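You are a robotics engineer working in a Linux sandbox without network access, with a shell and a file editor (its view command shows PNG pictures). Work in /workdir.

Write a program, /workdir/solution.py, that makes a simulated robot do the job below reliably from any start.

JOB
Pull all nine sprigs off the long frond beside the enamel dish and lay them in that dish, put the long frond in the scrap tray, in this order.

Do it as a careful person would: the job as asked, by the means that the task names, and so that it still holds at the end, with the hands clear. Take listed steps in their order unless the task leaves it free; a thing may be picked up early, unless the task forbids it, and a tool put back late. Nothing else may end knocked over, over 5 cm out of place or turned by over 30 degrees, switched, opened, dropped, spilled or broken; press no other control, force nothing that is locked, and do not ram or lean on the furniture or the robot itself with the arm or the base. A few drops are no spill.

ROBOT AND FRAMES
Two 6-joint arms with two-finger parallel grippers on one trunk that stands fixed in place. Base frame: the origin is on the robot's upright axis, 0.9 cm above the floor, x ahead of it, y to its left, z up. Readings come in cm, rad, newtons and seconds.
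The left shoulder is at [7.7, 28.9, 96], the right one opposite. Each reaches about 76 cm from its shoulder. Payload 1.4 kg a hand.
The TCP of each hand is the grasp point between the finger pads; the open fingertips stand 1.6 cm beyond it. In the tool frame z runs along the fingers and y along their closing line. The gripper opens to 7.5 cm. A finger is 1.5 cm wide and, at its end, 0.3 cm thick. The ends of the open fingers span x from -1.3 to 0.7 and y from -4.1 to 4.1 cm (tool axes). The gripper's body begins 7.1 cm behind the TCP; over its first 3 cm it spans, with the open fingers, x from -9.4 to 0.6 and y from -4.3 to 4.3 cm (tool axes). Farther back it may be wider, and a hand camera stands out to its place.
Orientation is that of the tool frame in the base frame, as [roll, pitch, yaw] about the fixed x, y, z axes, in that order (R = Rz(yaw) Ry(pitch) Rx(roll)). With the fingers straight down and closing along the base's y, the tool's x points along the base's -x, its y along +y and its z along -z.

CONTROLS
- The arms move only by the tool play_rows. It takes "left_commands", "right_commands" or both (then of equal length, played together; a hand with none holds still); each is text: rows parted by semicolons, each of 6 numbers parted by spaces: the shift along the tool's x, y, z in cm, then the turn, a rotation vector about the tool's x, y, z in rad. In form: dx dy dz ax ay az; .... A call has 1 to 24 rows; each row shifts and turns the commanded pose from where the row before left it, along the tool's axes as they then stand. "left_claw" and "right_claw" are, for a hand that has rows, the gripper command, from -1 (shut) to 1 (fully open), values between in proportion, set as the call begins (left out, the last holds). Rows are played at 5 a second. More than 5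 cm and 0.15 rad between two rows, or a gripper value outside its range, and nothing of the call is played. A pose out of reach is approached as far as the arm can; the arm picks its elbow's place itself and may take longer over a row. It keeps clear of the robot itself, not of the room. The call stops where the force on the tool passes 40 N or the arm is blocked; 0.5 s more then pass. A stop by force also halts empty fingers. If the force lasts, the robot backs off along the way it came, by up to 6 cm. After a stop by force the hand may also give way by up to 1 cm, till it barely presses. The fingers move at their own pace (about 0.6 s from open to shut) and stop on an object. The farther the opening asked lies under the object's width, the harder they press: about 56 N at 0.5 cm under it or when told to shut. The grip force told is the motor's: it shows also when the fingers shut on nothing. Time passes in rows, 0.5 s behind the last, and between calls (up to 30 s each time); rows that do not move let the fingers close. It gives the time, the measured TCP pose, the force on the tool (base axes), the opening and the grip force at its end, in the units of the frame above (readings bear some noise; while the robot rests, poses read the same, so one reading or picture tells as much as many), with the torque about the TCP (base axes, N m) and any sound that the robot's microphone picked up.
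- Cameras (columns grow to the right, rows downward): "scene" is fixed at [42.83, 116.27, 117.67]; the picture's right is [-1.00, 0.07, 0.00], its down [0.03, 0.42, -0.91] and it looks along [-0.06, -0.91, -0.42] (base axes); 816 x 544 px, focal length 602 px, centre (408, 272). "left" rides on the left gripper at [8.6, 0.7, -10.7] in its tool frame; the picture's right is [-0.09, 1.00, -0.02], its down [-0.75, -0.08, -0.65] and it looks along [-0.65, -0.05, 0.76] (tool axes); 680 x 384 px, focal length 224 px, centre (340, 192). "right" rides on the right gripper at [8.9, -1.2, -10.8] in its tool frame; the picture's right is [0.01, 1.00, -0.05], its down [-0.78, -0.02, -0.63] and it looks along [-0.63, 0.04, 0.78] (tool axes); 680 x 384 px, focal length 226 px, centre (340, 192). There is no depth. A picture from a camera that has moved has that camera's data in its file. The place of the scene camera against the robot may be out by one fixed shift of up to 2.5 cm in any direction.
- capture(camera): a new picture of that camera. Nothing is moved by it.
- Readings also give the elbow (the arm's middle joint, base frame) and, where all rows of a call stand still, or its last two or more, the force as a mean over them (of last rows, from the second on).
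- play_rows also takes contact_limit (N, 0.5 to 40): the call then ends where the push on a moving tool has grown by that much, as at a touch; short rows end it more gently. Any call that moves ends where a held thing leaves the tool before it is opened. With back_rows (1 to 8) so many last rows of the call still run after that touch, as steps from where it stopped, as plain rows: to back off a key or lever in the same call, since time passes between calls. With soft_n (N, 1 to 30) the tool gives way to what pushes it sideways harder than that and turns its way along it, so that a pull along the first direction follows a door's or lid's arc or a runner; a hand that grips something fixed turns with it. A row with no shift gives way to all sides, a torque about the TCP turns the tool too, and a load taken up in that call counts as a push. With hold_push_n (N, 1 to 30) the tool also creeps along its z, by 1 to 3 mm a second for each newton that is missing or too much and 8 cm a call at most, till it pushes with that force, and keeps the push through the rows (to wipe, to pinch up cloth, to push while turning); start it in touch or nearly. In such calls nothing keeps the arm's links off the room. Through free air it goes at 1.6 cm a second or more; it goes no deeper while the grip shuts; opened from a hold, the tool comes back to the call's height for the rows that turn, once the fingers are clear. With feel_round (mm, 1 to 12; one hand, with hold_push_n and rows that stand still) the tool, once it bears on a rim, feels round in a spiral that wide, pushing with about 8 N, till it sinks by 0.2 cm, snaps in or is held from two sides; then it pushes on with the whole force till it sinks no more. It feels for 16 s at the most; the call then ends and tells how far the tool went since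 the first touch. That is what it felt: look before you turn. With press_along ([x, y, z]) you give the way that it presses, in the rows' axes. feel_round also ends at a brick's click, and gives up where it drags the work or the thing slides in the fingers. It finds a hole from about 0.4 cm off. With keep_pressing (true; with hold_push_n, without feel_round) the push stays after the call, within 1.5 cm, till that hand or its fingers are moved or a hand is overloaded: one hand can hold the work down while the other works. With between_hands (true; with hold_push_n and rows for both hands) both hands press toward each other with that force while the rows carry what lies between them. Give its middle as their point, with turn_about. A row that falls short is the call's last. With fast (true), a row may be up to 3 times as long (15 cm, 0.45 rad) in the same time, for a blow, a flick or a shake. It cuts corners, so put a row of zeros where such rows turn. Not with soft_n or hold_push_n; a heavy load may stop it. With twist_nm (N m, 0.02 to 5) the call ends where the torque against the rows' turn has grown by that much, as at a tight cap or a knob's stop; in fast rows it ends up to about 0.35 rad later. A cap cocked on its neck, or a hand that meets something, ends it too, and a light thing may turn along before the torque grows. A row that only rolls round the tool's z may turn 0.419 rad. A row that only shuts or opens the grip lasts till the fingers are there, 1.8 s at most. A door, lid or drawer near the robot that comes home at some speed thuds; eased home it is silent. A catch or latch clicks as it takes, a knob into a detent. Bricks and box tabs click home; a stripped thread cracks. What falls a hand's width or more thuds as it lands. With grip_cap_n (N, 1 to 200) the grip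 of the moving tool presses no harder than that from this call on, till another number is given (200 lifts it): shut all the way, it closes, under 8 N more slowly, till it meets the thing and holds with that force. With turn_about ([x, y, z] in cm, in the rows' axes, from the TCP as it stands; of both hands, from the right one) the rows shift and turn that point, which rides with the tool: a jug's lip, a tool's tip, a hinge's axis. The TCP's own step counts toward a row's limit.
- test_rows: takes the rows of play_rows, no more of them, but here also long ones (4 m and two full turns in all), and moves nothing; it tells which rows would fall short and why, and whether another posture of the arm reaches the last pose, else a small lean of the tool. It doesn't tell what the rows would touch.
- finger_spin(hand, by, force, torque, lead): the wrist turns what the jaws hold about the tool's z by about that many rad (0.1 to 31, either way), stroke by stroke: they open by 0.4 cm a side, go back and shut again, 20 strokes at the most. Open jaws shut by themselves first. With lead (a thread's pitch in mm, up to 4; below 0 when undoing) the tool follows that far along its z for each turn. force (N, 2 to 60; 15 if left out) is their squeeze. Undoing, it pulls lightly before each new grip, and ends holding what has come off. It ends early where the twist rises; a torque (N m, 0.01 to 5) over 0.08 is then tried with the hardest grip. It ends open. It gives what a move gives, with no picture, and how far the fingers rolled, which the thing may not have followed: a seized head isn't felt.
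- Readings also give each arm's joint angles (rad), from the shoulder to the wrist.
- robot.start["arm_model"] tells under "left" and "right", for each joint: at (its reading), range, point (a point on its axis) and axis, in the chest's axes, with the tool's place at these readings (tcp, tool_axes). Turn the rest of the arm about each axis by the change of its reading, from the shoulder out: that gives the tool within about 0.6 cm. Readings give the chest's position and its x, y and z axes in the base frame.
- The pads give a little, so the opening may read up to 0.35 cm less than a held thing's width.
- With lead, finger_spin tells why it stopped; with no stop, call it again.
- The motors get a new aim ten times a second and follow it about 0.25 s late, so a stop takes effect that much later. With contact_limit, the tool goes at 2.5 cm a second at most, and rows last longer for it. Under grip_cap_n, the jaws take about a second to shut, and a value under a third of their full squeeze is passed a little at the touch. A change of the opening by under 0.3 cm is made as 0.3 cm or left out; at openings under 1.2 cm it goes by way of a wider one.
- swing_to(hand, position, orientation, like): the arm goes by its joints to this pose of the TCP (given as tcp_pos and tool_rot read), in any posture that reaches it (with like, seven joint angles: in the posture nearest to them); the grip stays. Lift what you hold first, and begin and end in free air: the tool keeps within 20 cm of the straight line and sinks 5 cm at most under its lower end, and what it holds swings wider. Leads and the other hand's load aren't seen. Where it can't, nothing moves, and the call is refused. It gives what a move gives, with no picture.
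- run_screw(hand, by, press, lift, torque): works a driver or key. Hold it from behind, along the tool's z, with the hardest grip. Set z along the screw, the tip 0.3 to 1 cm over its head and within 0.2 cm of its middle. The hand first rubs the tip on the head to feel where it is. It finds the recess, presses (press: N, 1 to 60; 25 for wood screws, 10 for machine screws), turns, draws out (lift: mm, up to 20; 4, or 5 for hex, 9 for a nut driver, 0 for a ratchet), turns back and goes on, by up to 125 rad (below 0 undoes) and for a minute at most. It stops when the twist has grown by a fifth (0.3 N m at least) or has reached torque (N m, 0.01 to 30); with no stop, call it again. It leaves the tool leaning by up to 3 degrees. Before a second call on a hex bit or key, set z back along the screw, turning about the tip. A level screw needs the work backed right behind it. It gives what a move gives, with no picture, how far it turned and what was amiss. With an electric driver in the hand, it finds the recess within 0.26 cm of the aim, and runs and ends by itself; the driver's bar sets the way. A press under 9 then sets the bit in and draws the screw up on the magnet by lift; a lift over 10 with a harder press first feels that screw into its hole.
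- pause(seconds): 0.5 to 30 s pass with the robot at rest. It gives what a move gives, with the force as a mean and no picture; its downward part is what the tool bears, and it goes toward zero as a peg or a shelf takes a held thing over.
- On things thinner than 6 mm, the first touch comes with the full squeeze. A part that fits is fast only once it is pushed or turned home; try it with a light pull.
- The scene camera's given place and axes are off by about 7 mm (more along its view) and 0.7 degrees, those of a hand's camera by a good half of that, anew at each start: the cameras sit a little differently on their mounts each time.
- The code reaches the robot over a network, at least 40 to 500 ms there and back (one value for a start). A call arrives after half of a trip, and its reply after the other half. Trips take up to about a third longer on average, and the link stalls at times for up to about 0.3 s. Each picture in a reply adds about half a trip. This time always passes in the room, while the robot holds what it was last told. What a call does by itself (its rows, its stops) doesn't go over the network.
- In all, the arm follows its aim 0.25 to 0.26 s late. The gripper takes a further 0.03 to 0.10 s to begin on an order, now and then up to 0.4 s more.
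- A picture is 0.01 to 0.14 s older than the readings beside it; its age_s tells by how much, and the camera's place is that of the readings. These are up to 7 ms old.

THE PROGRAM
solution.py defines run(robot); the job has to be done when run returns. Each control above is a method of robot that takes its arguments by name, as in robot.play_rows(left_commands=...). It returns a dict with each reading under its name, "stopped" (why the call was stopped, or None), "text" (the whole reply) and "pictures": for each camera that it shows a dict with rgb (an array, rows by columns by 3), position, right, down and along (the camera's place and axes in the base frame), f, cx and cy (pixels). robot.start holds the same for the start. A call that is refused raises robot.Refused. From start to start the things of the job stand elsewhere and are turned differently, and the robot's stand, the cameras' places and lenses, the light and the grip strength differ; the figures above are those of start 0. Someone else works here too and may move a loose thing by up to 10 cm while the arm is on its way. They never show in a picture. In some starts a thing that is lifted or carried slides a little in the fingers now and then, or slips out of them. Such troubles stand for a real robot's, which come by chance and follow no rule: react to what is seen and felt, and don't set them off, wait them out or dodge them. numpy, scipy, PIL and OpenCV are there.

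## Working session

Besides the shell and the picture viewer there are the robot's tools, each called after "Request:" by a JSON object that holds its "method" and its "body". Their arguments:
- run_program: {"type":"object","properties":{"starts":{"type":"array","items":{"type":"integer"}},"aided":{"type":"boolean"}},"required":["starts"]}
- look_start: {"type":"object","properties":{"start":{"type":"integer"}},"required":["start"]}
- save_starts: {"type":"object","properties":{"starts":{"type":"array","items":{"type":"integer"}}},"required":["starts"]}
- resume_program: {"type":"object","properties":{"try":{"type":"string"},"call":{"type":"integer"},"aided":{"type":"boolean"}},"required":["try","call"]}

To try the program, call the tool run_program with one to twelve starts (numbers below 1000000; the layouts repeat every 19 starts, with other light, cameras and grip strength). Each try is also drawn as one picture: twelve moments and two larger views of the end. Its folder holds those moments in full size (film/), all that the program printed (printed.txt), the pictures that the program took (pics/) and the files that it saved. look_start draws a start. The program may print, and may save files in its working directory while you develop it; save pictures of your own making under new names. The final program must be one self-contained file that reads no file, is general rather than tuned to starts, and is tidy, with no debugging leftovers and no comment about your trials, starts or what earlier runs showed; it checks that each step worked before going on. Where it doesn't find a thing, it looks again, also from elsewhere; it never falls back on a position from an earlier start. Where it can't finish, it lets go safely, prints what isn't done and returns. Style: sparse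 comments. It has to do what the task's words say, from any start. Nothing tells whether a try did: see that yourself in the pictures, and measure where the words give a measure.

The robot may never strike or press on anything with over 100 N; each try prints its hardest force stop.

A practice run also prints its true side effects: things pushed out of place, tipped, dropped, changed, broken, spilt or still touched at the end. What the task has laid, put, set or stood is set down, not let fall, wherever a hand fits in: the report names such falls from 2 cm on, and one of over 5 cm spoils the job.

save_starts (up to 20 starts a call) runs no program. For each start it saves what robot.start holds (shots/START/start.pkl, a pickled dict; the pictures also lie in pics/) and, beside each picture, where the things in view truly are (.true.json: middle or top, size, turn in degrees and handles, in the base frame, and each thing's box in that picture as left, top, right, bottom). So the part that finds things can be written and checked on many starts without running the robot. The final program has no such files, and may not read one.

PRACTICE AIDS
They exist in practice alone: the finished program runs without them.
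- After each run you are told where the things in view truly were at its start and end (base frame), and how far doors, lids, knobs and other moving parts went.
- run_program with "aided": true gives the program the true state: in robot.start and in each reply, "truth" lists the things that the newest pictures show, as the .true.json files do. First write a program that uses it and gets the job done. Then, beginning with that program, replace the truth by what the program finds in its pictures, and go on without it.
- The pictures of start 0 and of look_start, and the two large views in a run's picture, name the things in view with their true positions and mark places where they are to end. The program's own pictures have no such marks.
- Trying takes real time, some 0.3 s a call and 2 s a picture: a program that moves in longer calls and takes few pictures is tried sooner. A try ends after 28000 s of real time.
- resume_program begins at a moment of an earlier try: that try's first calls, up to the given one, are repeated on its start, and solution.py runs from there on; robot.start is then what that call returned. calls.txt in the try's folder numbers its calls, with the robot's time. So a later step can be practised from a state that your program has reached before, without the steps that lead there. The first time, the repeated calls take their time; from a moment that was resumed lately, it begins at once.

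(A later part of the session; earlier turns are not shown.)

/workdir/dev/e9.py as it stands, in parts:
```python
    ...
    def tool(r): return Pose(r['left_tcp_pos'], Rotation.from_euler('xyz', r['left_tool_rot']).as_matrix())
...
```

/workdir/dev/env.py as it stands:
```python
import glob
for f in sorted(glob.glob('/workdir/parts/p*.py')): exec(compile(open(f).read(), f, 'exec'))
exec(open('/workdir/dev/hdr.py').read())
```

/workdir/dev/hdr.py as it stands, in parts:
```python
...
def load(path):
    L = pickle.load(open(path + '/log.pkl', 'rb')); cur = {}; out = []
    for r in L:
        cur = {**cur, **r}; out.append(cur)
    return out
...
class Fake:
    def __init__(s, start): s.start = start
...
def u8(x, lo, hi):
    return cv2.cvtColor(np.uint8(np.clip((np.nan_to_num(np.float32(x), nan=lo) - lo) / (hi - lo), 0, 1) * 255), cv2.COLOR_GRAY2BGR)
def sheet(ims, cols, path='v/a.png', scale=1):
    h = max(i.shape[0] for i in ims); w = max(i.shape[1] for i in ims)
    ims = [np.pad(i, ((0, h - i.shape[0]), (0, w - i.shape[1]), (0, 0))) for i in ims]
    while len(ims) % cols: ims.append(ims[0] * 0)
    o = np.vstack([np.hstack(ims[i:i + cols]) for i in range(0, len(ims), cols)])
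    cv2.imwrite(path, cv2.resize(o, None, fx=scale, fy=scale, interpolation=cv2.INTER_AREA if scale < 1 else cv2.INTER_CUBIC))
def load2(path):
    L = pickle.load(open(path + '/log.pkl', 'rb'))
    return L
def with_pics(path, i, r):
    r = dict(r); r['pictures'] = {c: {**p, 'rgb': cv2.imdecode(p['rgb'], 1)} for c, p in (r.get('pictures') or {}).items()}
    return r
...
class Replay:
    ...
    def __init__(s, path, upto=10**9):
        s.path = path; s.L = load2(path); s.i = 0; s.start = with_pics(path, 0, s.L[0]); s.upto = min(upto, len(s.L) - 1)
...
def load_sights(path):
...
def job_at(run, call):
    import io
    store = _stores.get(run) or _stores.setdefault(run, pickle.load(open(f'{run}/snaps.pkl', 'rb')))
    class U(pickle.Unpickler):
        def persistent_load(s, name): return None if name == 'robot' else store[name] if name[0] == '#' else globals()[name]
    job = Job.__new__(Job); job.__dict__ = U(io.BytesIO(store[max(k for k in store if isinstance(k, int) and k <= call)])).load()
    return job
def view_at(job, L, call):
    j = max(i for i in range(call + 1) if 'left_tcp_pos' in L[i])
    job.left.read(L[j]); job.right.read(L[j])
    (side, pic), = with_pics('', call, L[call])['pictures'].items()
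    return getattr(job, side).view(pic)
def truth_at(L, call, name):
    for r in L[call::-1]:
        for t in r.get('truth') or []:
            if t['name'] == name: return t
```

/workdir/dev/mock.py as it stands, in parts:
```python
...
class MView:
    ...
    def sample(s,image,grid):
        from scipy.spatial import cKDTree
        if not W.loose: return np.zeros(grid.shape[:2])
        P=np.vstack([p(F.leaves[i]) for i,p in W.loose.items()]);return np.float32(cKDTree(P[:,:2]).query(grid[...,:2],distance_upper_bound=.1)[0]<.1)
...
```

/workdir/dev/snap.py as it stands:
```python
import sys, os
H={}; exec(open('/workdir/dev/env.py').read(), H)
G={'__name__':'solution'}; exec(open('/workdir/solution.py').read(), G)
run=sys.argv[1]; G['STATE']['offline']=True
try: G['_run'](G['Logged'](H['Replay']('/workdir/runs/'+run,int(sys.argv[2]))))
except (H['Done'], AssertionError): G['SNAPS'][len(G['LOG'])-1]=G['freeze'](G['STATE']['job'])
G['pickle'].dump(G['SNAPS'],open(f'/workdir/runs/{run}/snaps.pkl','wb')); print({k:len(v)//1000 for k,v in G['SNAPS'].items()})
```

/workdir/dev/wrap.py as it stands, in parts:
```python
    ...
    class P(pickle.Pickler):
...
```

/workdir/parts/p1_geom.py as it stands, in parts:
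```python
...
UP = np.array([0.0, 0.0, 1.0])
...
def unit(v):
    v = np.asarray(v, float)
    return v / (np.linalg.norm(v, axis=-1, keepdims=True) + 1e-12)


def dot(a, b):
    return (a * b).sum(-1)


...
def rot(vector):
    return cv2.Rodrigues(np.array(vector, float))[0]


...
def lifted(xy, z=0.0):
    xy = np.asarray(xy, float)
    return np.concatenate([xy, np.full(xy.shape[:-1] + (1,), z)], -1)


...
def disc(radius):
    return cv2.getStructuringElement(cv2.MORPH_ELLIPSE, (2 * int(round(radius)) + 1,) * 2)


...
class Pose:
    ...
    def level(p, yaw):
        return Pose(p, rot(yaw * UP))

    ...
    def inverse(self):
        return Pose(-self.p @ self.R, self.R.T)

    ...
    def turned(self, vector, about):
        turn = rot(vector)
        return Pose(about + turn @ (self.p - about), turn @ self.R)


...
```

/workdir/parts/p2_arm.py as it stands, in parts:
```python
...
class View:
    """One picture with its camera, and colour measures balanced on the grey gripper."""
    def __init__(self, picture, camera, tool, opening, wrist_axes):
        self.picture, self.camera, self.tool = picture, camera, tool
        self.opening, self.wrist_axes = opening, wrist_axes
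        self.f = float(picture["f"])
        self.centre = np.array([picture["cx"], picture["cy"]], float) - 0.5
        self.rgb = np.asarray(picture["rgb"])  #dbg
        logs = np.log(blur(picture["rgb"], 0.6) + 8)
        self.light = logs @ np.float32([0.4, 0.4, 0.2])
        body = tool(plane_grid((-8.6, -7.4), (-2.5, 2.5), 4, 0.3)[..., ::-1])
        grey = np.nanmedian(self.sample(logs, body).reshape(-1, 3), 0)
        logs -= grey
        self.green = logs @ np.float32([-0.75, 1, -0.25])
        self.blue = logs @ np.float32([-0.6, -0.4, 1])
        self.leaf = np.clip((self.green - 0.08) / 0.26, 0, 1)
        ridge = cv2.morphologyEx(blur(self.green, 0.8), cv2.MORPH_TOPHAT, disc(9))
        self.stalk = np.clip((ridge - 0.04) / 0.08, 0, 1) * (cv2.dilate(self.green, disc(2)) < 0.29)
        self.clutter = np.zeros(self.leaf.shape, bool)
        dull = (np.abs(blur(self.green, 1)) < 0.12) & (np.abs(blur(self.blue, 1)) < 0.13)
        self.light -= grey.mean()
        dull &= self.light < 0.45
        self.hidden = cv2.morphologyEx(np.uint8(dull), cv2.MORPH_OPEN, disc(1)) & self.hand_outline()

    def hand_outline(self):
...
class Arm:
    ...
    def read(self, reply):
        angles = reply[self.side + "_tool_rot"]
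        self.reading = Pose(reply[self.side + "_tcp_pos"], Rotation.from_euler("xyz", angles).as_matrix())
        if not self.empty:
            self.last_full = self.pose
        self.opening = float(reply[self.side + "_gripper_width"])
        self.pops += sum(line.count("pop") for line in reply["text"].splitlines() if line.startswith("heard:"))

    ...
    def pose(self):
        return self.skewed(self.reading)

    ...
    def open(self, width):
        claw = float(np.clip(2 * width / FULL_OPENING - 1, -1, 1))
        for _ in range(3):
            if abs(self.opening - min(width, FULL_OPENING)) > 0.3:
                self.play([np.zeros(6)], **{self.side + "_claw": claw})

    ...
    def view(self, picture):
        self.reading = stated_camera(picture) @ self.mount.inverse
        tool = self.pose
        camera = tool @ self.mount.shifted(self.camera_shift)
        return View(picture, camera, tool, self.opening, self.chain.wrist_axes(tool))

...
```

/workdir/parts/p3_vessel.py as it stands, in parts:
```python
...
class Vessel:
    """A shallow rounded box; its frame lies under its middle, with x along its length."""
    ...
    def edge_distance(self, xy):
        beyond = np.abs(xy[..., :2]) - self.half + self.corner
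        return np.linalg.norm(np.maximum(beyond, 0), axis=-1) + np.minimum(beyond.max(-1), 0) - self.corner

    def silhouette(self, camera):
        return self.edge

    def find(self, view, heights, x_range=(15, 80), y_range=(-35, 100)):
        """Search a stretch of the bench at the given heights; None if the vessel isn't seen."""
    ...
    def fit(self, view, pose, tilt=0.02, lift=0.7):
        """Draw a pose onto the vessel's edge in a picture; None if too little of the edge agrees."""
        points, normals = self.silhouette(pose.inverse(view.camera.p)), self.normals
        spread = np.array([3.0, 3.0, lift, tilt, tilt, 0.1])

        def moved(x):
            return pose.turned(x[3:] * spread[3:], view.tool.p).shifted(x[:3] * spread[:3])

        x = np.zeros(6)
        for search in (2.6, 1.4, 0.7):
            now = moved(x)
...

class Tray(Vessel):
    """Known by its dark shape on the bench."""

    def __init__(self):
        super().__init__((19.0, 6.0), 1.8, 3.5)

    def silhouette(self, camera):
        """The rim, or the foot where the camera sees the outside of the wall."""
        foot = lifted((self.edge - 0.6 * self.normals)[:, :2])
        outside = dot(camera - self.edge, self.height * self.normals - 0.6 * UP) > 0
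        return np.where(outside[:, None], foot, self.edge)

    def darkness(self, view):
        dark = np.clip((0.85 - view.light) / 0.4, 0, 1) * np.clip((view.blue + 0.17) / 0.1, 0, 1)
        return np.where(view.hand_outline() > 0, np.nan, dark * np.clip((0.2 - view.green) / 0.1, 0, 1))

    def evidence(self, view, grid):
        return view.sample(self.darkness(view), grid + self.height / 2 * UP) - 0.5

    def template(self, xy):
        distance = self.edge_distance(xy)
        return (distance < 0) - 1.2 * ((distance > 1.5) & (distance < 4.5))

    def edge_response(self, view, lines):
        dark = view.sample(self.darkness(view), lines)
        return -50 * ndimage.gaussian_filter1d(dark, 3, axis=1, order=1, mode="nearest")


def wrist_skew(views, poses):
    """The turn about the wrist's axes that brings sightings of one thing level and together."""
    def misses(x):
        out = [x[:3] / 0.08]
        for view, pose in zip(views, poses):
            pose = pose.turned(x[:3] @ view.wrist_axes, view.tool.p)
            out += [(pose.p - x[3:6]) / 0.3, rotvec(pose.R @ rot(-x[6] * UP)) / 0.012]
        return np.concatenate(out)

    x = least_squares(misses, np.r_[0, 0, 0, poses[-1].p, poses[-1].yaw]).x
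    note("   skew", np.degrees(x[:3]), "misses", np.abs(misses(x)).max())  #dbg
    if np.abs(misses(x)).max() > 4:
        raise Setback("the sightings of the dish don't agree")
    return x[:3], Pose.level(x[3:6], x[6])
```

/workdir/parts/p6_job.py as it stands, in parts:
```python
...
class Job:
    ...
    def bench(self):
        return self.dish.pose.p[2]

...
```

```bash
cd /workdir; python3 dev/snap.py 015_start64 100000 >/dev/null; grep -h -e '] tray ERR' -e 'located ERR' -e 'not seen Tray' runs/015_start{64,68,70,76}/notes.txt | cut -c1-60 | tr '\n' ';'; cat > /tmp/a.py <<'E'
exec(open('/workdir/dev/env.py').read())
import re
V=[]
for run in sorted(glob.glob('runs/015_start*')):
    L=load2(run)
    for c in sorted({int(re.match(r'\[(\d+)',l)[1]) for l in open(run+'/notes.txt') if '] tray ERR' in l or 'located ERR' in l or 'not seen Tray' in l}):
        job=job_at(run,max(c,12)); t=truth_at(L,c,'scrap tray'); v=view_at(job,L,c)
        if np.linalg.norm(v.tool.p-t['top'])<35: V.append((run[-2:],c,v,Pose.level(np.array(t['top'])-[0,0,.4],np.radians(t['yaw']))))
pickle.dump([(r,c,v.picture,(v.camera.p,v.camera.R),(v.tool.p,v.tool.R),v.opening,(t.p,t.R)) for r,c,v,t in V],open('/tmp/trayviews.pkl','wb'))
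for inset,corner in ((.6,1.8),(.3,1.8),(0,1.8),(.6,1.2),(.3,1.2),(0,1.2)):
    T=Tray(); Vessel.__init__(T,(19,6),corner,3.5)
    def sil(self,camera):
        foot = lifted((self.edge - inset * self.normals)[:, :2])
        outside = dot(camera - self.edge, self.height * self.normals - inset * UP) > 0
        return np.where(outside[:, None], foot, self.edge)
    Tray.silhouette=sil; R=[]
    for r,c,v,t in V:
        p=T.fit(v,t)
        R.append([*(p.p-t.p),*np.degrees(p.R[:2,2]),T.last[0]/T.last[1],T.last[2]] if p else [np.nan]*5+[T.last[0]/T.last[1],T.last[2]])
    print(inset,corner,np.nanmean(R,0),np.nanstd(R,0),np.isnan(np.array(R)[:,0]).sum(),len(R))
E
python3 /tmp/a.py
```

```text
[11 14s] tray ERR [-0.38  0.83  0.07] yaw -0.8 truetilt 0;[359 560s] tray ERR [-0.    1.82  0.02] yaw -0.7 truetilt 0 ;[371 576s] located ERR [-0.18  0.84 -0.01] yaw -1.4 truetilt;[420 633s] tray ERR [0.16 1.78 0.06] yaw -1.8 truetilt 0 ste;[433 652s] located ERR [-0.07  0.66 -0.05] yaw -2.1 truetilt;[450 678s] located ERR [-0.07  0.75 -0.05] yaw -1.7 truetilt;[487 724s] located ERR [-0.06  0.78 -0.05] yaw -1.8 truetilt;[503 749s] located ERR [-0.06  0.82 -0.05] yaw -1.8 truetilt;[519 774s] located ERR [-0.06  0.72 -0.05] yaw -1.7 truetilt;[555 818s] tray ERR [0.23 1.99 0.05] yaw -1.7 truetilt 0 ste;[569 838s] located ERR [0.04 0.67 0.05] yaw -1.8 truetilt 7 ;[586 864s] located ERR [-0.06  0.73  0.05] yaw -1.8 truetilt;[614 902s] located ERR [-0.02  0.77  0.05] yaw -1.7 truetilt;[662 956s] tray ERR [0.21 2.09 0.04] yaw -1.6 truetilt 0 ste;[674 974s] located ERR [0.01 0.73 0.05] yaw -1.5 truetilt 7 ;[708 1016s] located ERR [0.09 0.69 0.05] yaw -1.7 truetilt 7;[741 1058s] located ERR [-0.02  0.76  0.05] yaw -1.5 truetil;[771 1096s] tray ERR [0.21 2.13 0.03] yaw -1.6 truetilt 0 st;[785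 1116s] located ERR [0.06 0.73 0.05] yaw -1.7 truetilt 7;[829 1167s] tray ERR [0.1  1.98 0.06] yaw -1.7 truetilt 0 st;[842 1186s] located ERR [0.14 0.68 0.05] yaw -1.9 truetilt 7;[881 1233s] tray ERR [0.25 2.2  0.07] yaw -1.2 truetilt 0 st;[893 1250s] located ERR [0.06 0.63 0.02] yaw -2.4 truetilt 7;[939 1303s] tray ERR [0.24 1.97 0.09] yaw -1.4 truetilt 0 st;[952 1322s] located ERR [0.02 0.62 0.05] yaw -1.5 truetilt 7;[993 1370s] tray ERR [0.26 2.3  0.08] yaw -1.5 truetilt 0 st;[1005 1388s] located ERR [-0.01  0.63  0.02] yaw -2.4 trueti;[1047 1438s] located ERR [0.13 0.77 0.02] yaw -2.4 truetilt ;[11 13s] tray ERR [2.5  0.2  0.63] yaw 1.1 truetilt 0;[404 545s]    vessel not seen Tray (np.int64(35), np.int64(4;[406 548s]    vessel not seen Tray (np.int64(141), np.int64(;[410 555s]    vessel not seen Tray (np.int64(33), np.int64(4;[412 558s]    vessel not seen Tray (np.int64(138), np.int64(;[415 564s] tray ERR [0.15 0.97 0.01] yaw 0.5 truetilt 0 stem;[429 582s] located ERR [0.73 0.32 0.04] yaw 0.2 truetilt 0 i;[11 14s] tray ERR [ 0.17  0.84 -0.36] yaw -3.9 truetilt 0;[445 634s] tray ERR [ 0.74  2.   -0.13] yaw -3.9 truetilt 0 ;[457 651s] located ERR [-0.8   0.01 -0.06] yaw -2.4 truetilt;[11 14s] tray ERR [1.51 1.27 0.28] yaw 3.0 truetilt 0;Traceback (most recent call last):
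  File "/tmp/a.py", line 8, in <module>
    if np.linalg.norm(v.tool.p-t['top'])<35: V.append((run[-2:],c,v,Pose.level(np.array(t['top'])-[0,0,.4],np.radians(t['yaw']))))
                               ~^^^^^^^
KeyError: 'top'
```

View /workdir/v/a.png

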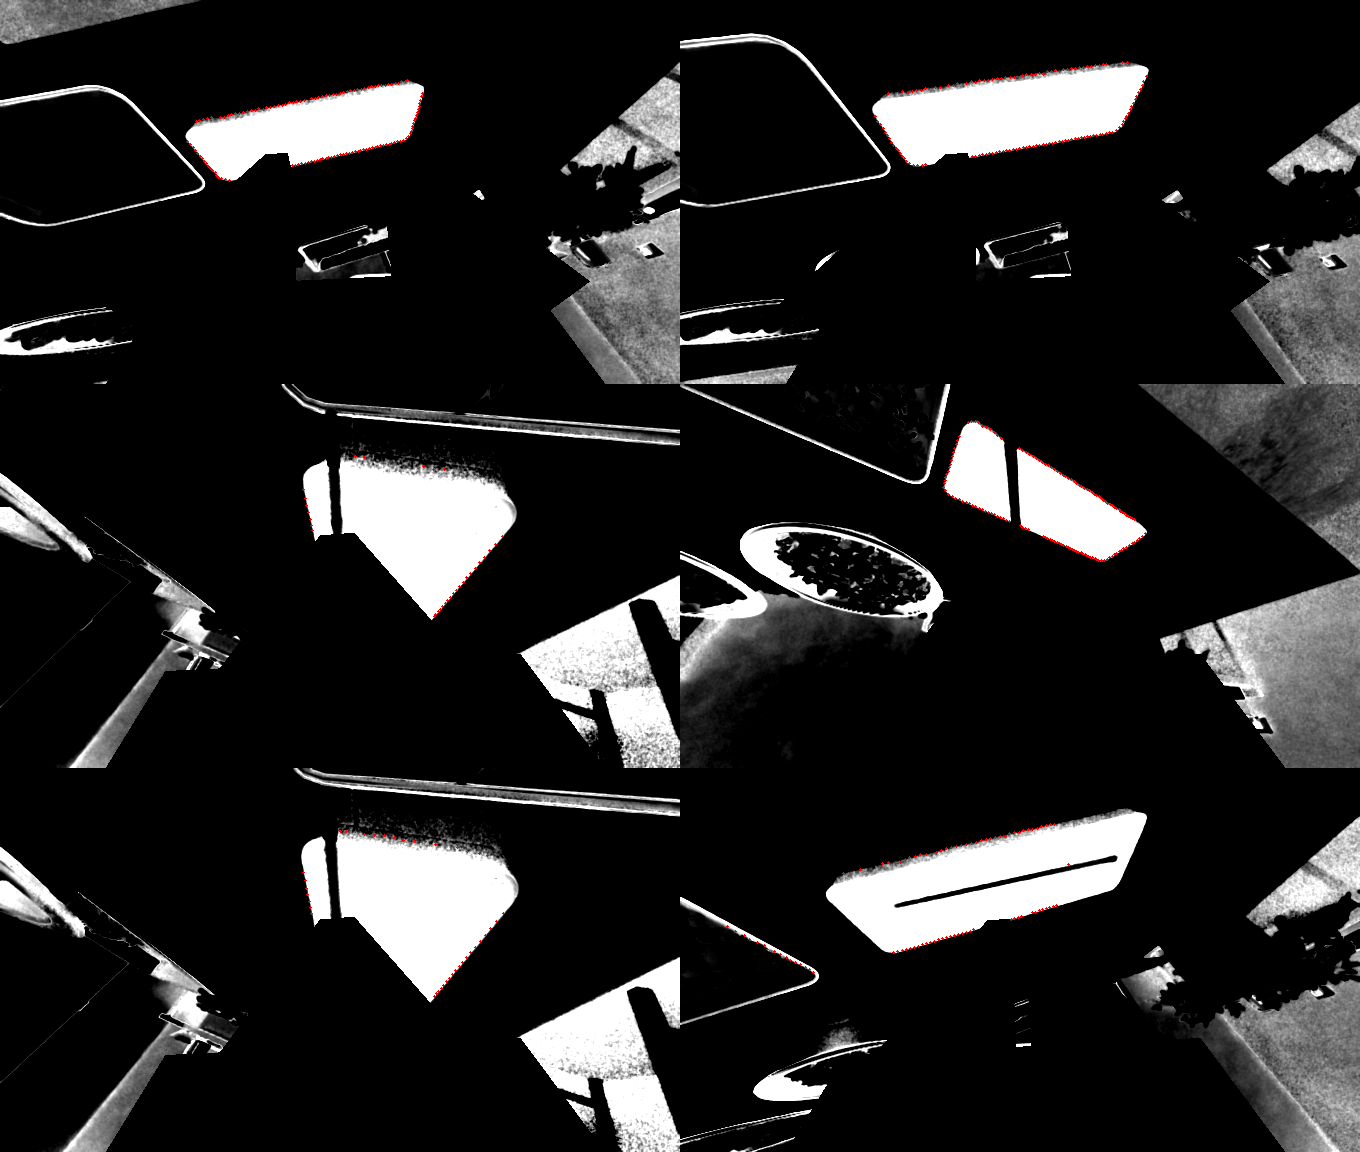

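```bash
cd /workdir; cat > /tmp/a.py <<'E'
exec(open('/workdir/dev/env.py').read())
import re
V=[]
for run in sorted(glob.glob('runs/015_start*')):
    L=load2(run)
    for c in sorted({int(re.match(r'\[(\d+)',l)[1]) for l in open(run+'/notes.txt') if '] tray ERR' in l or 'located ERR' in l or 'not seen Tray' in l})[:7]:
        job=job_at(run,max(c,12)); t=truth_at(L,c,'scrap tray'); v=view_at(job,L,c)
        p=np.array(t['top'])-[0,0,.4] if 'top' in t else np.array(t['centre'])-[0,0,1.75]
        if np.linalg.norm(v.tool.p-p)<35: V.append((run[-2:],c,v,Pose.level(p,np.radians(t['yaw']))))
pickle.dump([(r,c,v.picture,(v.camera.p,v.camera.R),(v.tool.p,v.tool.R),v.opening,(t.p,t.R)) for r,c,v,t in V],open('/tmp/trayviews.pkl','wb'))
print([(r,c) for r,c,_,_ in V])
ims=[v.rgb[:300,100:580,::-1] for r,c,v,t in V if (r,c) in (('64',11),('64',359),('64',371),('70',11),('70',445),('76',11))]
for run in sorted(glob.glob('runs/013_start*'))+['runs/012_start0']*0:
    L=load2(run); c=[int(re.match(r'\[(\d+)',l)[1]) for l in open(run+'/notes.txt') if '] tray' in l]
    for c in c[:2]:
        try: ims.append(list(with_pics('',c,L[c])['pictures'].values())[0]['rgb'][:300,100:580,::-1])
        except Exception as e: print(e)
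sheet(ims[:15],3)
E
python3 /tmp/a.py
```

```text
[('64', 11), ('64', 359), ('64', 371), ('64', 420), ('64', 433), ('64', 450), ('64', 487), ('68', 11), ('68', 404), ('68', 406), ('68', 410), ('68', 412), ('68', 415), ('68', 429), ('70', 11), ('70', 445), ('70', 457), ('76', 11)]
```

View /workdir/v/a.png

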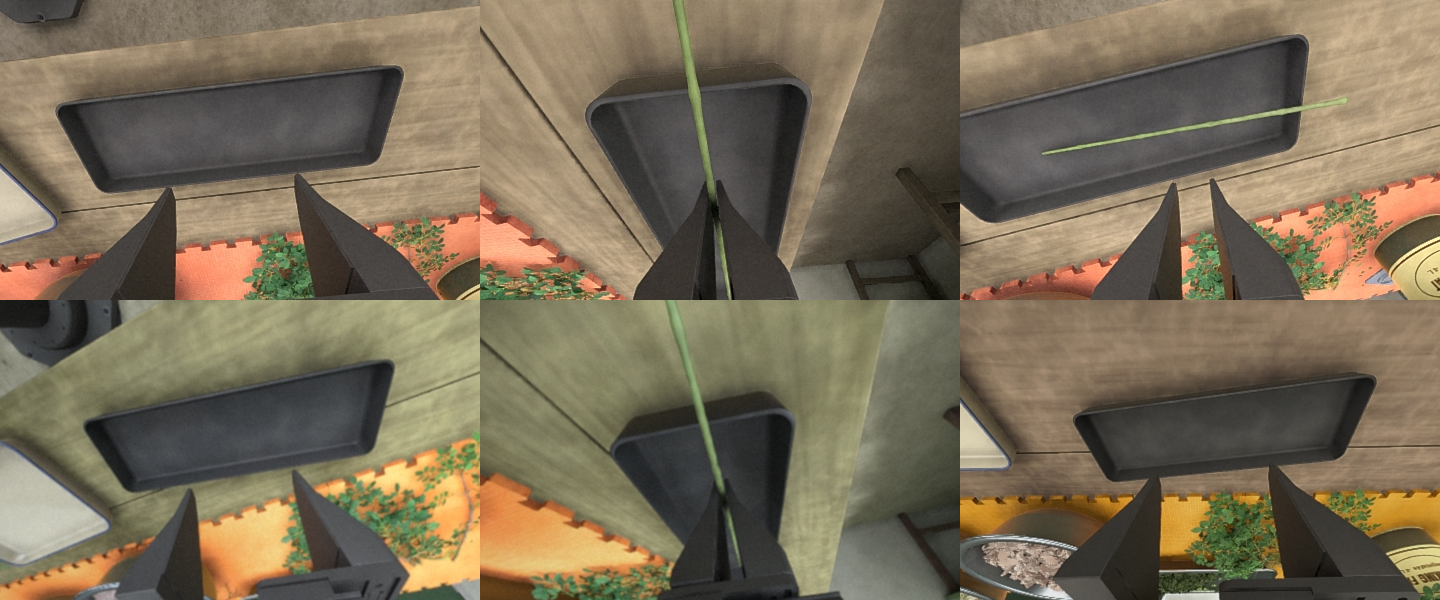

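```bash
cd /workdir; cat > /tmp/b.py <<'E'
exec(open('/workdir/dev/env.py').read())
V=[(r,c,View(p,Pose(*cam),Pose(*tool),o,np.eye(3)),Pose(*t)) for r,c,p,cam,tool,o,t in pickle.load(open('/tmp/trayviews.pkl','rb'))]
def resp(self,view,lines):
    bright=np.where(view.hand_outline()>0,np.nan,np.clip(np.exp(view.light),0.8,2.8))
    return 30*ndimage.gaussian_filter1d(view.sample(bright,lines),3,axis=1,order=1,mode='nearest')
Tray.edge_response=resp
for inset,corner,half in ((.6,1.8,(19,6)),(.3,1.8,(19,6)),(0,1.8,(19,6)),(.6,1.2,(19,6)),(.3,1.2,(19,6)),(0,1.2,(19,6)),(.3,1.5,(19,6))):
    T=Tray(); Vessel.__init__(T,half,corner,3.5)
    def sil(self,camera):
        foot = lifted((self.edge - inset * self.normals)[:, :2])
        outside = dot(camera - self.edge, self.height * self.normals - inset * UP) > 0
        return np.where(outside[:, None], foot, self.edge)
    Tray.silhouette=sil; R=[]
    for r,c,v,t in V:
        p=T.fit(v,t)
        R.append([*(p.p-t.p),*np.degrees(p.R[:2,2]),T.last[0]/T.last[1],T.last[2]] if p else [np.nan]*5+[T.last[0]/T.last[1],T.last[2]])
    print(inset,corner,np.nanmean(R,0),np.nanstd(R,0),np.isnan(np.array(R)[:,0]).sum(),len(R))
for (r,c,_,_),x in zip(V,R): print(r,c,np.array(x))
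E
python3 /tmp/b.py
```

```text
0.6 1.8 [0.02 1.12 0.07 1.07 0.11 0.74 0.3 ] [0.19 0.39 0.04 0.46 0.36 0.14 0.13] 11 18
0.3 1.8 [ 0.53  1.03  0.06  0.51 -0.67  0.65  0.29] [0.   0.   0.   0.   0.   0.12 0.14] 17 18
0 1.8 [-0.21  0.71 -0.92  0.01 -0.02  0.65  0.3 ] [0.78 0.78 1.34 0.75 0.46 0.15 0.13] 15 18
0.6 1.2 [ 0.06  0.97 -0.1   0.87 -0.13  0.74  0.31] [0.21 1.03 0.3  0.86 0.74 0.13 0.11] 9 18
0.3 1.2 [ 0.27  1.    0.04  0.62 -0.39  0.69  0.35] [0.23 0.07 0.07 0.23 0.57 0.12 0.13] 16 18
0 1.2 [ 0.32  1.28  0.07  0.36 -0.46  0.65  0.31] [0.24 0.06 0.   0.37 0.3  0.13 0.13] 16 18
0.3 1.5 [ 0.32  0.99  0.11  0.45 -0.64  0.68  0.3 ] [0.2  0.06 0.04 0.43 0.17 0.13 0.12] 16 18
64 11 [nan nan nan nan nan 0.7 0.2]
64 359 [ nan  nan  nan  nan  nan 0.74 0.28]
64 371 [ nan  nan  nan  nan  nan 0.74 0.24]
64 420 [ nan  nan  nan  nan  nan 0.73 0.33]
64 433 [ nan  nan  nan  nan  nan 0.69 0.25]
64 450 [ nan  nan  nan  nan  nan 0.73 0.23]
64 487 [ nan  nan  nan  nan  nan 0.73 0.22]
68 11 [ nan  nan  nan  nan  nan 0.66 0.35]
68 404 [ nan  nan  nan  nan  nan 0.75 0.3 ]
68 406 [ nan  nan  nan  nan  nan 0.51 0.13]
68 410 [ 0.12  0.93  0.15  0.01 -0.47  0.87  0.28]
68 412 [ nan  nan  nan  nan  nan 0.49 0.14]
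68 415 [ nan  nan  nan  nan  nan 0.56 0.22]
68 429 [ nan  nan  nan  nan  nan 0.72 0.35]
70 11 [ nan  nan  nan  nan  nan 0.47 0.43]
70 445 [ 0.52  1.05  0.08  0.88 -0.81  0.96  0.24]
70 457 [ nan  nan  nan  nan  nan 0.58 0.46]
76 11 [ nan  nan  nan  nan  nan 0.51 0.67]
```

```bash
cd /workdir; cat > /tmp/c.py <<'E'
exec(open('/workdir/dev/env.py').read())
V=[(r,c,View(p,Pose(*cam),Pose(*tool),o,np.eye(3)),Pose(*t)) for r,c,p,cam,tool,o,t in pickle.load(open('/tmp/trayviews.pkl','rb'))]
T=Tray();ims=[]
for r,c,v,t in V:
    if (r,c) not in (('64',11),('64',359),('68',11),('68',406),('68',415),('70',11),('70',445),('76',11)): continue
    p=T.fit(v,t); pts=T.silhouette(p.inverse(v.camera.p)); off=np.arange(-2.6,2.6,.04)
    I=v.sample(np.where(v.hand_outline()>0,np.nan,v.light),p(pts[:,None]+off[:,None]*T.normals[:,None]))
    print(r,c,np.nanmedian(I,0)[::8])
    ims.append(cv2.resize(u8(I,-.6,1.6),None,fx=2.5,fy=2.5))
sheet(ims,4)
E
python3 /tmp/c.py
```

```text
64 11 [ 0.08  0.11 -0.05 -0.13 -0.11 -0.07 -0.1  -0.07  0.23  0.53  0.58  0.61  0.61  0.63  0.66  0.55  0.63]
64 359 [-0.04 -0.04 -0.05 -0.23 -0.25 -0.29 -0.28 -0.25  0.09  0.44  0.5   0.57  0.59  0.62  0.47  0.48  0.5 ]
68 11 [-0.03 -0.04 -0.07 -0.09  0.03  0.07 -0.17 -0.19 -0.17  0.07  0.32  0.33  0.35  0.37  0.4   0.46  0.51]
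68 406 [-0.02 -0.06 -0.08 -0.09 -0.11 -0.12 -0.01  0.01 -0.01  0.09  0.31  0.39  0.39  0.38  0.4   0.44  0.48]
68 415 [ 0.03 -0.01 -0.09 -0.17 -0.17  0.07 -0.32 -0.32  0.31  0.6   0.64  0.71  0.75  0.79  0.81  0.81  0.8 ]
70 11 [-0.14 -0.16 -0.19 -0.22 -0.23 -0.25 -0.39 -0.1   0.04  0.24  0.37  0.38  0.43  0.47  0.5   0.54  0.55]
70 445 [-0.03 -0.02 -0.09 -0.16 -0.17 -0.2  -0.16 -0.13  0.16  0.7   0.7   0.74  0.78  0.82  0.86  0.89  0.9 ]
76 11 [ 0.11 -0.02  0.01  0.03  0.05  0.05  0.05  0.21  0.02  0.48  0.68  0.68  0.7   0.71  0.7   0.7   0.72]
```

View /workdir/v/a.png

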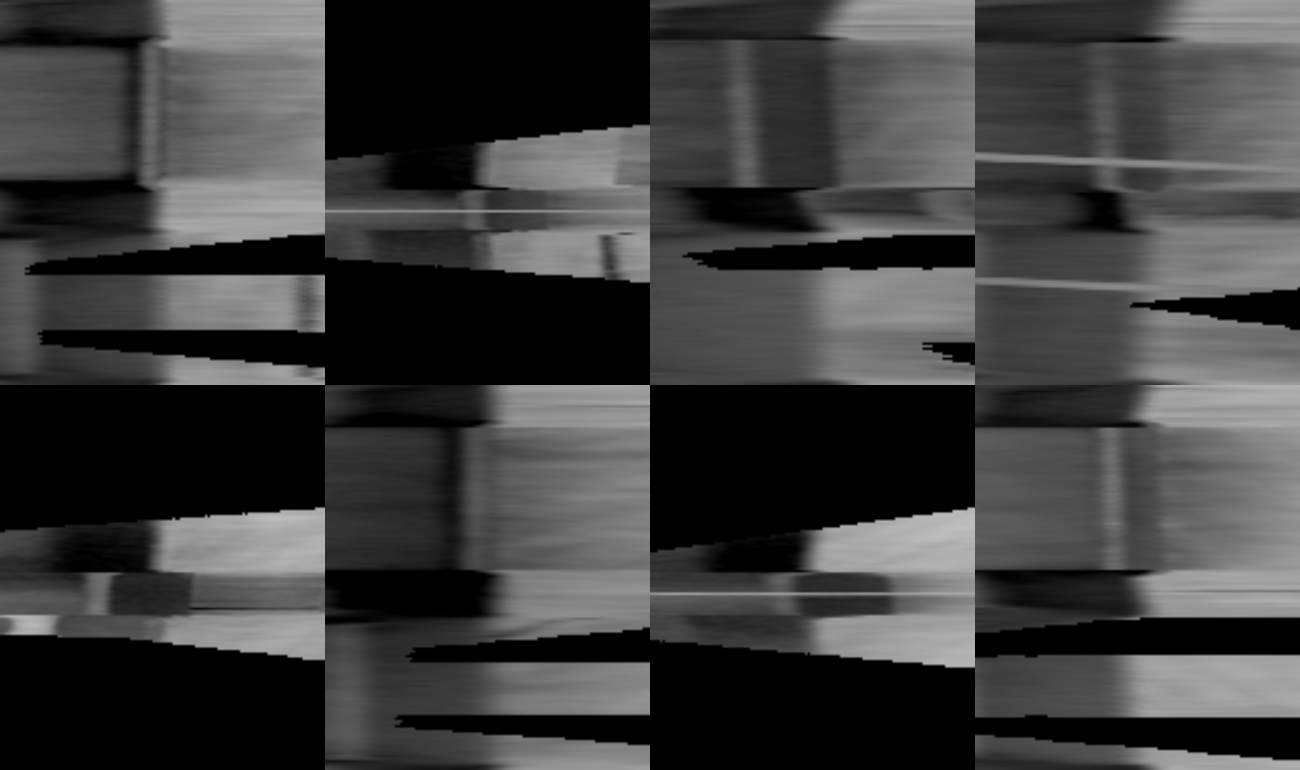

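```bash
cd /workdir; cat > /tmp/b.py <<'E'
exec(open('/workdir/dev/env.py').read())
V=[(r,c,View(p,Pose(*cam),Pose(*tool),o,np.eye(3)),Pose(*t)) for r,c,p,cam,tool,o,t in pickle.load(open('/tmp/trayviews.pkl','rb'))]
def resp(self,view,lines):
    outward = unit(lines[:, -1:] - lines[:, :1])
    facing = dot(unit(view.camera.p - lines.mean(1, keepdims=True)), outward) > FAC
    light = view.sample(np.where(view.hand_outline() > 0, np.nan, view.light), lines - IN * facing[..., None] * outward)
    ridge = light - ndimage.grey_opening(np.nan_to_num(light), (1, 21), mode="nearest")
    return np.where(facing, 12 * ridge, 90 * ndimage.gaussian_filter1d(light, 3, axis=1, order=1, mode="nearest"))
Tray.edge_response=resp;Tray.silhouette=Vessel.silhouette
for FAC,IN,corner,half in ((.28,0,1.8,(18.9,5.9)),(.28,0,1.3,(18.9,5.9)),(.28,.2,1.3,(19,6)),(.2,0,1.3,(18.9,5.9)),(.28,0,1.3,(18.8,5.8)),(.28,0,1.5,(18.85,5.85))):
    T=Tray(); Vessel.__init__(T,half,corner,3.5); R=[]
    for r,c,v,t in V:
        p=T.fit(v,t)
        if p: q=p.turned(np.cross(p.R[:, 2], UP), v.tool.p)
        R.append([*(p.p-t.p),*(q.p-t.p),*np.degrees(p.R[:2,2]),T.last[0]/T.last[1],T.last[2]] if p else [np.nan]*8+[T.last[0]/T.last[1],T.last[2]])
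    print(FAC,IN,corner,half,np.nanmean(R,0),np.nanstd(R,0),np.isnan(np.array(R)[:,0]).sum(),len(R))
for (r,c,_,_),x in zip(V,R): print(r,c,np.array(x))
E
python3 /tmp/b.py
```

```text
0.28 0 1.8 (18.9, 5.9) [-0.12  1.03  0.02  0.06  0.89  0.03  0.65 -0.58  0.96  0.23] [0.41 0.43 0.65 0.37 0.4  0.66 0.74 0.56 0.03 0.06] 0 18
0.28 0 1.3 (18.9, 5.9) [-0.01  0.96  0.16  0.13  0.8   0.13  0.52 -0.71  0.94  0.23] [0.3  0.28 0.21 0.16 0.2  0.21 0.72 0.54 0.06 0.05] 0 18
0.28 0.2 1.3 (19, 6) [ 0.01  0.96 -0.01  0.24  0.82 -0.01  0.82 -0.59  0.91  0.25] [0.29 0.28 0.2  0.21 0.22 0.23 1.21 0.55 0.07 0.08] 1 18
0.2 0 1.3 (18.9, 5.9) [ 0.    0.93  0.19  0.09  0.78  0.14  0.36 -0.71  0.9   0.23] [0.31 0.27 0.18 0.21 0.19 0.21 0.63 0.53 0.06 0.08] 1 18
0.28 0 1.3 (18.8, 5.8) [-0.08  0.87  0.34 -0.09  0.73  0.28  0.02 -0.69  0.94  0.21] [0.29 0.36 0.19 0.22 0.26 0.21 0.56 0.59 0.06 0.05] 0 18
0.28 0 1.5 (18.85, 5.85) [-0.06  0.91  0.26  0.02  0.77  0.23  0.33 -0.68  0.95  0.19] [0.3  0.32 0.19 0.17 0.22 0.21 0.65 0.59 0.05 0.05] 0 18
64 11 [-0.27  1.05  0.19  0.06  0.78  0.24  0.95 -0.76  1.    0.15]
64 359 [-0.01  0.98  0.46 -0.    0.82  0.13  0.1  -1.35  0.88  0.27]
64 371 [-0.43  1.31  0.36 -0.15  1.    0.48  0.97 -1.09  0.99  0.14]
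64 420 [ 0.18  0.71  0.55  0.2   0.54  0.17  0.12 -1.47  0.85  0.22]
64 433 [-0.59  1.32  0.48 -0.28  1.02  0.68  1.06 -0.98  0.99  0.13]
64 450 [-0.49  1.29  0.41 -0.22  1.02  0.54  0.93 -0.94  0.99  0.15]
64 487 [-0.49  1.31  0.41 -0.21  1.04  0.53  0.95 -0.95  0.99  0.14]
68 11 [ 0.31  0.63  0.11  0.06  0.62 -0.01 -0.64 -0.01  0.99  0.13]
68 404 [ 0.04  0.6   0.37  0.02  0.55  0.29 -0.13 -0.36  0.91  0.26]
68 406 [ 0.09  0.7   0.13 -0.03  0.94  0.22 -0.27  0.52  0.94  0.19]
68 410 [ 0.07  0.46  0.28  0.08  0.42  0.18  0.08 -0.38  0.89  0.23]
68 412 [ 0.15  0.64  0.12  0.01  0.86  0.19 -0.31  0.47  0.95  0.19]
68 415 [ 0.15  0.46  0.34  0.15  0.37  0.15 -0.   -0.74  0.89  0.29]
68 429 [ 0.27  0.71  0.43  0.04  0.58  0.3  -0.7  -0.39  0.97  0.13]
70 11 [-0.36  1.31 -0.19  0.09  0.91 -0.12  1.37 -1.23  0.99  0.16]
70 445 [ 0.38  0.56  0.23  0.43  0.47  0.06  0.54 -0.83  0.92  0.2 ]
70 457 [-0.11  1.28 -0.08  0.21  0.85 -0.05  1.19 -1.57  0.99  0.17]
76 11 [-0.02  1.11  0.14 -0.12  1.02  0.1  -0.27 -0.26  1.    0.24]
```

```bash
cd /workdir; python3 - <<'E'
import re
p='/workdir/parts/p3_vessel.py'; s=open(p).read()
s=s.replace('''    def silhouette(self, camera):
        return self.edge

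''','')
s=s.replace("points, normals = self.silhouette(pose.inverse(view.camera.p)), self.normals","points, normals = self.edge, self.normals")
a=s.index('class Tray(Vessel):'); b=s.index('def wrist_skew')
s=s[:a]+'''class Tray(Vessel):
    """Known by its dark grey shape on the bench."""

    def __init__(self):
        super().__init__((18.87, 5.87), 1.5, 3.5)

    def evidence(self, view, grid):
        signs = (0.85 - view.light) / 0.4, (view.blue + 0.17) / 0.1, (0.2 - view.green) / 0.1
        grey = np.where(view.near_hand, np.nan, np.clip(signs, 0, 1).prod(0))
        return view.sample(grey, grid + self.height / 2 * UP) - 0.5

    def template(self, xy):
        distance = self.edge_distance(xy)
        return (distance < 0) - 1.2 * ((distance > 1.5) & (distance < 4.5))

    def edge_response(self, view, lines):
        """The step to the lighter bench or, where the wall's outside shows, the light rim above it."""
        light = view.sample(np.where(view.near_hand, np.nan, view.light), lines)
        step = ndimage.gaussian_filter1d(light, 3, axis=1, order=1, mode="nearest")
        ridge = light - ndimage.grey_opening(np.nan_to_num(light), (1, 21), mode="nearest")
        facing = dot(unit(view.camera.p - lines.mean(1)), unit(lines[:, -1] - lines[:, 0])) > 0.28
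        return np.where(facing[:, None], 12 * ridge, 90 * step)


'''+s[b:]
open(p,'w').write(s)
p='/workdir/parts/p2_arm.py'; s=open(p).read()
s=s.replace("""        self.hidden = cv2.morphologyEx(np.uint8(dull), cv2.MORPH_OPEN, disc(1)) & self.hand_outline()
""","""        self.near_hand = self.hand_outline()
        self.hidden = cv2.morphologyEx(np.uint8(dull), cv2.MORPH_OPEN, disc(1)) & self.near_hand
""")
open(p,'w').write(s)
E
cat > dev/t19.py <<'E'
exec(open('/workdir/dev/env.py').read())
R=[]
for run in sys.argv[1:]:
    L,F,S,views=load_sights(run)
    for c,s in S.items():
        if not s['sprigs'] or s['likeness']<.6: continue
        v=views(s)[0]; P=Pose(*s['out']); P0=Pose(*s['pose'])
        pops=sum(r['text'].count('pop') for r in L[1:c+1])
        for k in range(9):
            row=[]
            for Q in (P,P0):
                seen=v.sample(np.where(v.clutter|(v.near_hand>0),np.nan,v.leaf),Q(F.leaves[k])[None])
                row.append(np.nanmean(seen) if np.isfinite(seen).mean()>.4 else np.nan)
            d=v.camera.p-P(F.leaves[k].mean(0))
            R.append((int(run[-2:].strip('t')),c,k,k<9-pops,np.linalg.norm(d),unit(d)[2],*row))
R=np.array(R);R=R[np.isfinite(R[:,6])]
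for lo,hi in ((0,20),(20,30),(30,36),(36,42),(42,99)):
    for a,b in ((.3,.55),(.55,.7),(.7,1.1)):
        m=(R[:,4]>lo)&(R[:,4]<=hi)&(R[:,5]>a)&(R[:,5]<=b); p=m&(R[:,3]>0); q=m&(R[:,3]==0)
        if m.any(): print((lo,hi),(a,b),'present',p.sum(),np.sort(R[p,6])[:4],'unfitted',np.sort(R[p,7])[:3],'absent',q.sum(),np.sort(R[q,6])[-5:])
print(R[(R[:,3]>0)&(R[:,6]<.15)&(R[:,5]>.55)][:20]); print(R[(R[:,3]==0)&(R[:,6]>.2)&(R[:,5]>.55)][:20])
E
python3 dev/t19.py runs/015_start*
```

```text
(0, 20) (0.3, 0.55) present 39 [0.33 0.37 0.39 0.4 ] unfitted [0.07 0.22 0.22] absent 27 [0.02 0.04 0.04 0.05 0.06]
(0, 20) (0.55, 0.7) present 75 [0.32 0.45 0.47 0.47] unfitted [0.12 0.13 0.2 ] absent 45 [0.02 0.02 0.02 0.02 0.03]
(0, 20) (0.7, 1.1) present 77 [0.59 0.62 0.63 0.63] unfitted [0.11 0.19 0.2 ] absent 59 [0.02 0.02 0.05 0.08 0.09]
(20, 30) (0.3, 0.55) present 67 [0.15 0.15 0.19 0.24] unfitted [0.08 0.11 0.12] absent 46 [0.   0.   0.   0.   0.06]
(20, 30) (0.55, 0.7) present 5 [0.53 0.56 0.65 0.73] unfitted [0.17 0.33 0.55] absent 10 [0. 0. 0. 0. 0.]
(20, 30) (0.7, 1.1) present 9 [0.8  0.83 0.84 0.84] unfitted [0.32 0.35 0.42] absent 2 [0. 0.]
(30, 36) (0.3, 0.55) present 11 [0.2  0.26 0.33 0.33] unfitted [0.07 0.15 0.23] absent 0 []
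(30, 36) (0.7, 1.1) present 16 [0.4  0.57 0.58 0.6 ] unfitted [0.1  0.21 0.22] absent 72 [0.   0.01 0.01 0.01 0.01]
(36, 42) (0.3, 0.55) present 5 [0.19 0.22 0.22 0.24] unfitted [0.2  0.21 0.29] absent 0 []
(36, 42) (0.55, 0.7) present 28 [0.61 0.63 0.63 0.63] unfitted [0.26 0.28 0.31] absent 25 [0. 0. 0. 0. 0.]
(36, 42) (0.7, 1.1) present 14 [0.34 0.37 0.64 0.74] unfitted [0.11 0.32 0.34] absent 22 [0. 0. 0. 0. 0.]
(42, 99) (0.3, 0.55) present 42 [0.09 0.1  0.1  0.11] unfitted [0.05 0.07 0.09] absent 0 []
(42, 99) (0.55, 0.7) present 95 [0.28 0.33 0.33 0.34] unfitted [0.02 0.11 0.13] absent 16 [0.   0.   0.   0.02 0.03]
[]
[]
```

```bash
cd /workdir; cat > dev/t20.py <<'E'
exec(open('/workdir/dev/env.py').read())
R=[]
for run in sys.argv[1:]:
    L=load2(run); rd=lambda r:Pose(r['left_tcp_pos'],Rotation.from_euler('xyz',r['left_tool_rot']).as_matrix())
    C=rd(L[0]);last=L[0]
    for i,r in enumerate(L[1:],1):
        c=r['call'][1]
        if 'left_commands' in c:
            for row in np.array([x.split() for x in c['left_commands'].split(';')],float): C=C@Pose(row[:3],rot(row[3:]))
            if c.get('grip_cap_n',99)<6 and last['left_gripper_width']>5.6:
                a=rd(last); R.append([*(C.p-a.p),*(rd(r).p-a.p),(C.p-a.p)@a.R[:,1],(rd(r).p-a.p)@a.R[:,1],'pop' in r['text']])
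        if 'left_tcp_pos' in r: last=r
R=np.array(R);print(R[:,6].round(2));print(R[:,7].round(2));print(R[R[:,8]>0])
for k in range(3): print(np.polyfit(R[:,k],R[:,3+k],1),R[:,3+k].std(),np.corrcoef(R[:,k],R[:,3+k])[0,1])
print(np.polyfit(R[:,6],R[:,7],1),R[:,7].std())
E
python3 dev/t20.py runs/015_start*; cat dev/t12.py
```

```text
[ 0.01  0.18  0.06  0.23  0.1   0.2  -0.02 -0.08  0.56  0.02 -0.05  0.09  0.18 -0.   -0.04 -0.02  0.07 -0.11  0.    0.03 -0.01  0.38 -0.02  0.64  0.24  0.81  0.28  0.17  0.03  0.11  0.21]
[-0.01  0.05 -0.01 -0.09  0.17 -0.01  0.05 -0.22 -0.06 -0.11 -0.05 -0.12 -0.04 -0.08  0.01 -0.   -0.03  0.03 -0.06  0.03 -0.09 -0.01  0.08 -0.02  0.1   0.09  0.26  0.08 -0.02  0.05  0.05]
[[-0.04  0.16 -0.48 -0.04  0.15 -0.27  0.03  0.03  1.  ]]
[ 0.15 -0.04] 0.07830275563517855 0.33331237882993875
[ 0.1  -0.04] 0.09595350938104866 0.21041432486181136
[ 0.33 -0.11] 0.14981361990018321 0.6374141458464226
[ 0.11 -0.01] 0.09093438755845393
exec(open('/workdir/dev/env.py').read())
L,F,S,views=load_sights('runs/011_start7')
def layout(s,rng=None):
    start=pickle.load(open(f'shots/{s}/start.pkl','rb'));start.setdefault('text','')
    T={}
    for f in glob.glob(f'shots/{s}/pics/*.true.json'):
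        j=json.load(open(f))
        for t in (j if isinstance(j,list) else j.get('things',j)): T[t['name']]=t
    c=lambda t:np.array(t.get('centre') or t.get('top'))
    z=c(T['enamel dish'])[2]-1.5;P=lambda n:Pose.level(np.r_[c(T[n])[:2],z],np.radians(T[n]['yaw']))
    site=Site();site.dish.pose=P('enamel dish');site.tray.pose=P('scrap tray');fr=P('long frond')
    site.strip=Pose.level(site.dish.pose.p,np.arctan2(*(site.tray.pose.p-fr.p)[1::-1]))
    return Arm(Fake(start),'left'),Arm(Fake(start),'right'),site,fr@Pose([-16.5,0,0])
if sys.argv[0].endswith('t12.py'):
  ims=[]
  for s in map(int,sys.argv[1:]):
    l,r,site,fr=layout(s);t0=time.time();D=site.dish
    g=min([g for g in butt_grasps() if r.slack(fr@g.tool)>.04],key=lambda g:g.cost)
    o=[f"{s} hold {g.tips[0]:.1f} {g.tool.R[:,2]}"];hold=g.tool;im=np.zeros((240,240,3),np.uint8)
    for i in range(8,-1,-1):
        att=list(range(i+1));G=edge_grasps(F.hulls[i],F.leaves[i].mean(0)[:2],F.outline(att[:-1]),(0,-.15,.15,-.3,.3))
        p=site.plan_meeting(r,hold.inverse,l,G,F.outline(att))
        if i<4 and (p is None or p[0]>12):
            o.append(f"REGRIP({p and round(p[0],1)})")
            a=site.plan_meeting(r,hold.inverse,l,air_grasps([F.outline(att)[165:,0].max()+5],(.3,.5)),F.outline(att))
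            b=a and site.plan_meeting(l,a[2].tool.inverse,r,air_grasps([2.1],(-.85,-.7,-.55)),F.outline(att))
            o.append(f"{a and round(a[0],1)} {b and round(b[0],1)}")
            if b: hold=b[2].tool
            p=site.plan_meeting(r,hold.inverse,l,G,F.outline(att))
        if p is None: o.append(f"{i} NONE");break
        gr=p[2];ap=min(HandShape(gr.opening).distance(gr.tool.shifted(k*UP),hold(HandShape(.6).points)) for k in (0,4))
        o.append(f"{i}:{p[0]:.1f}"+(f" at{D.pose.inverse(p[1](gr.tips))[:2].round()} fy{np.degrees(p[1].yaw):.0f} y{np.degrees(hand_yaw(gr.tool)):.0f} s{gr.tool.R[2,1]:.2f} ap{ap:.1f}" if i<2 else '')+(f" rest{D.pose.inverse(site.plan_rest(r,hold)([33,0,0]))[:2].round()}" if i in (0,8) else ''))
        t=site.plan_laying(l,gr,F.hulls[i])
        if t is None: o.append('NOLAY');continue
        pl=t@gr.tool.inverse;c=np.round((pl(F.leaves[i])[:,:2]+24)*5).astype(int)
        D.leafy[c[:,1],c[:,0]]=1;D.free=cv2.distanceTransform(1-cv2.morphologyEx(np.uint8(D.leafy),cv2.MORPH_CLOSE,disc(4)),cv2.DIST_L2,5)/5
        im[c[:,1],c[:,0]]=(0,150,0);cv2.polylines(im,[np.int32((pl(lifted(F.hulls[i]))[:,:2]+24)*5)],True,(255,255,255) if i>1 else (0,0,255))
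    cv2.polylines(im,[np.int32((D.edge[:,:2]+24)*5)],True,(255,0,0));ims.append(im[60:180,40:200])
    a=site.plan_meeting(r,hold.inverse,l,[g for g in air_grasps((16.5,19),(.3,.15,.45)) if site.plan_scrapping(l,g.tool)],F.outline([]))
    o.append(f"stem {a and (round(a[0],1),D.pose.inverse(a[1](a[2].tips))[:2].round(),site.plan_scrapping(l,a[2].tool).R[:,2])} {time.time()-t0:.0f}s".replace('np.float64','').replace('array',''))
    print(*o,sep=' | ',flush=True)
  sheet(ims,5,scale=2)
```

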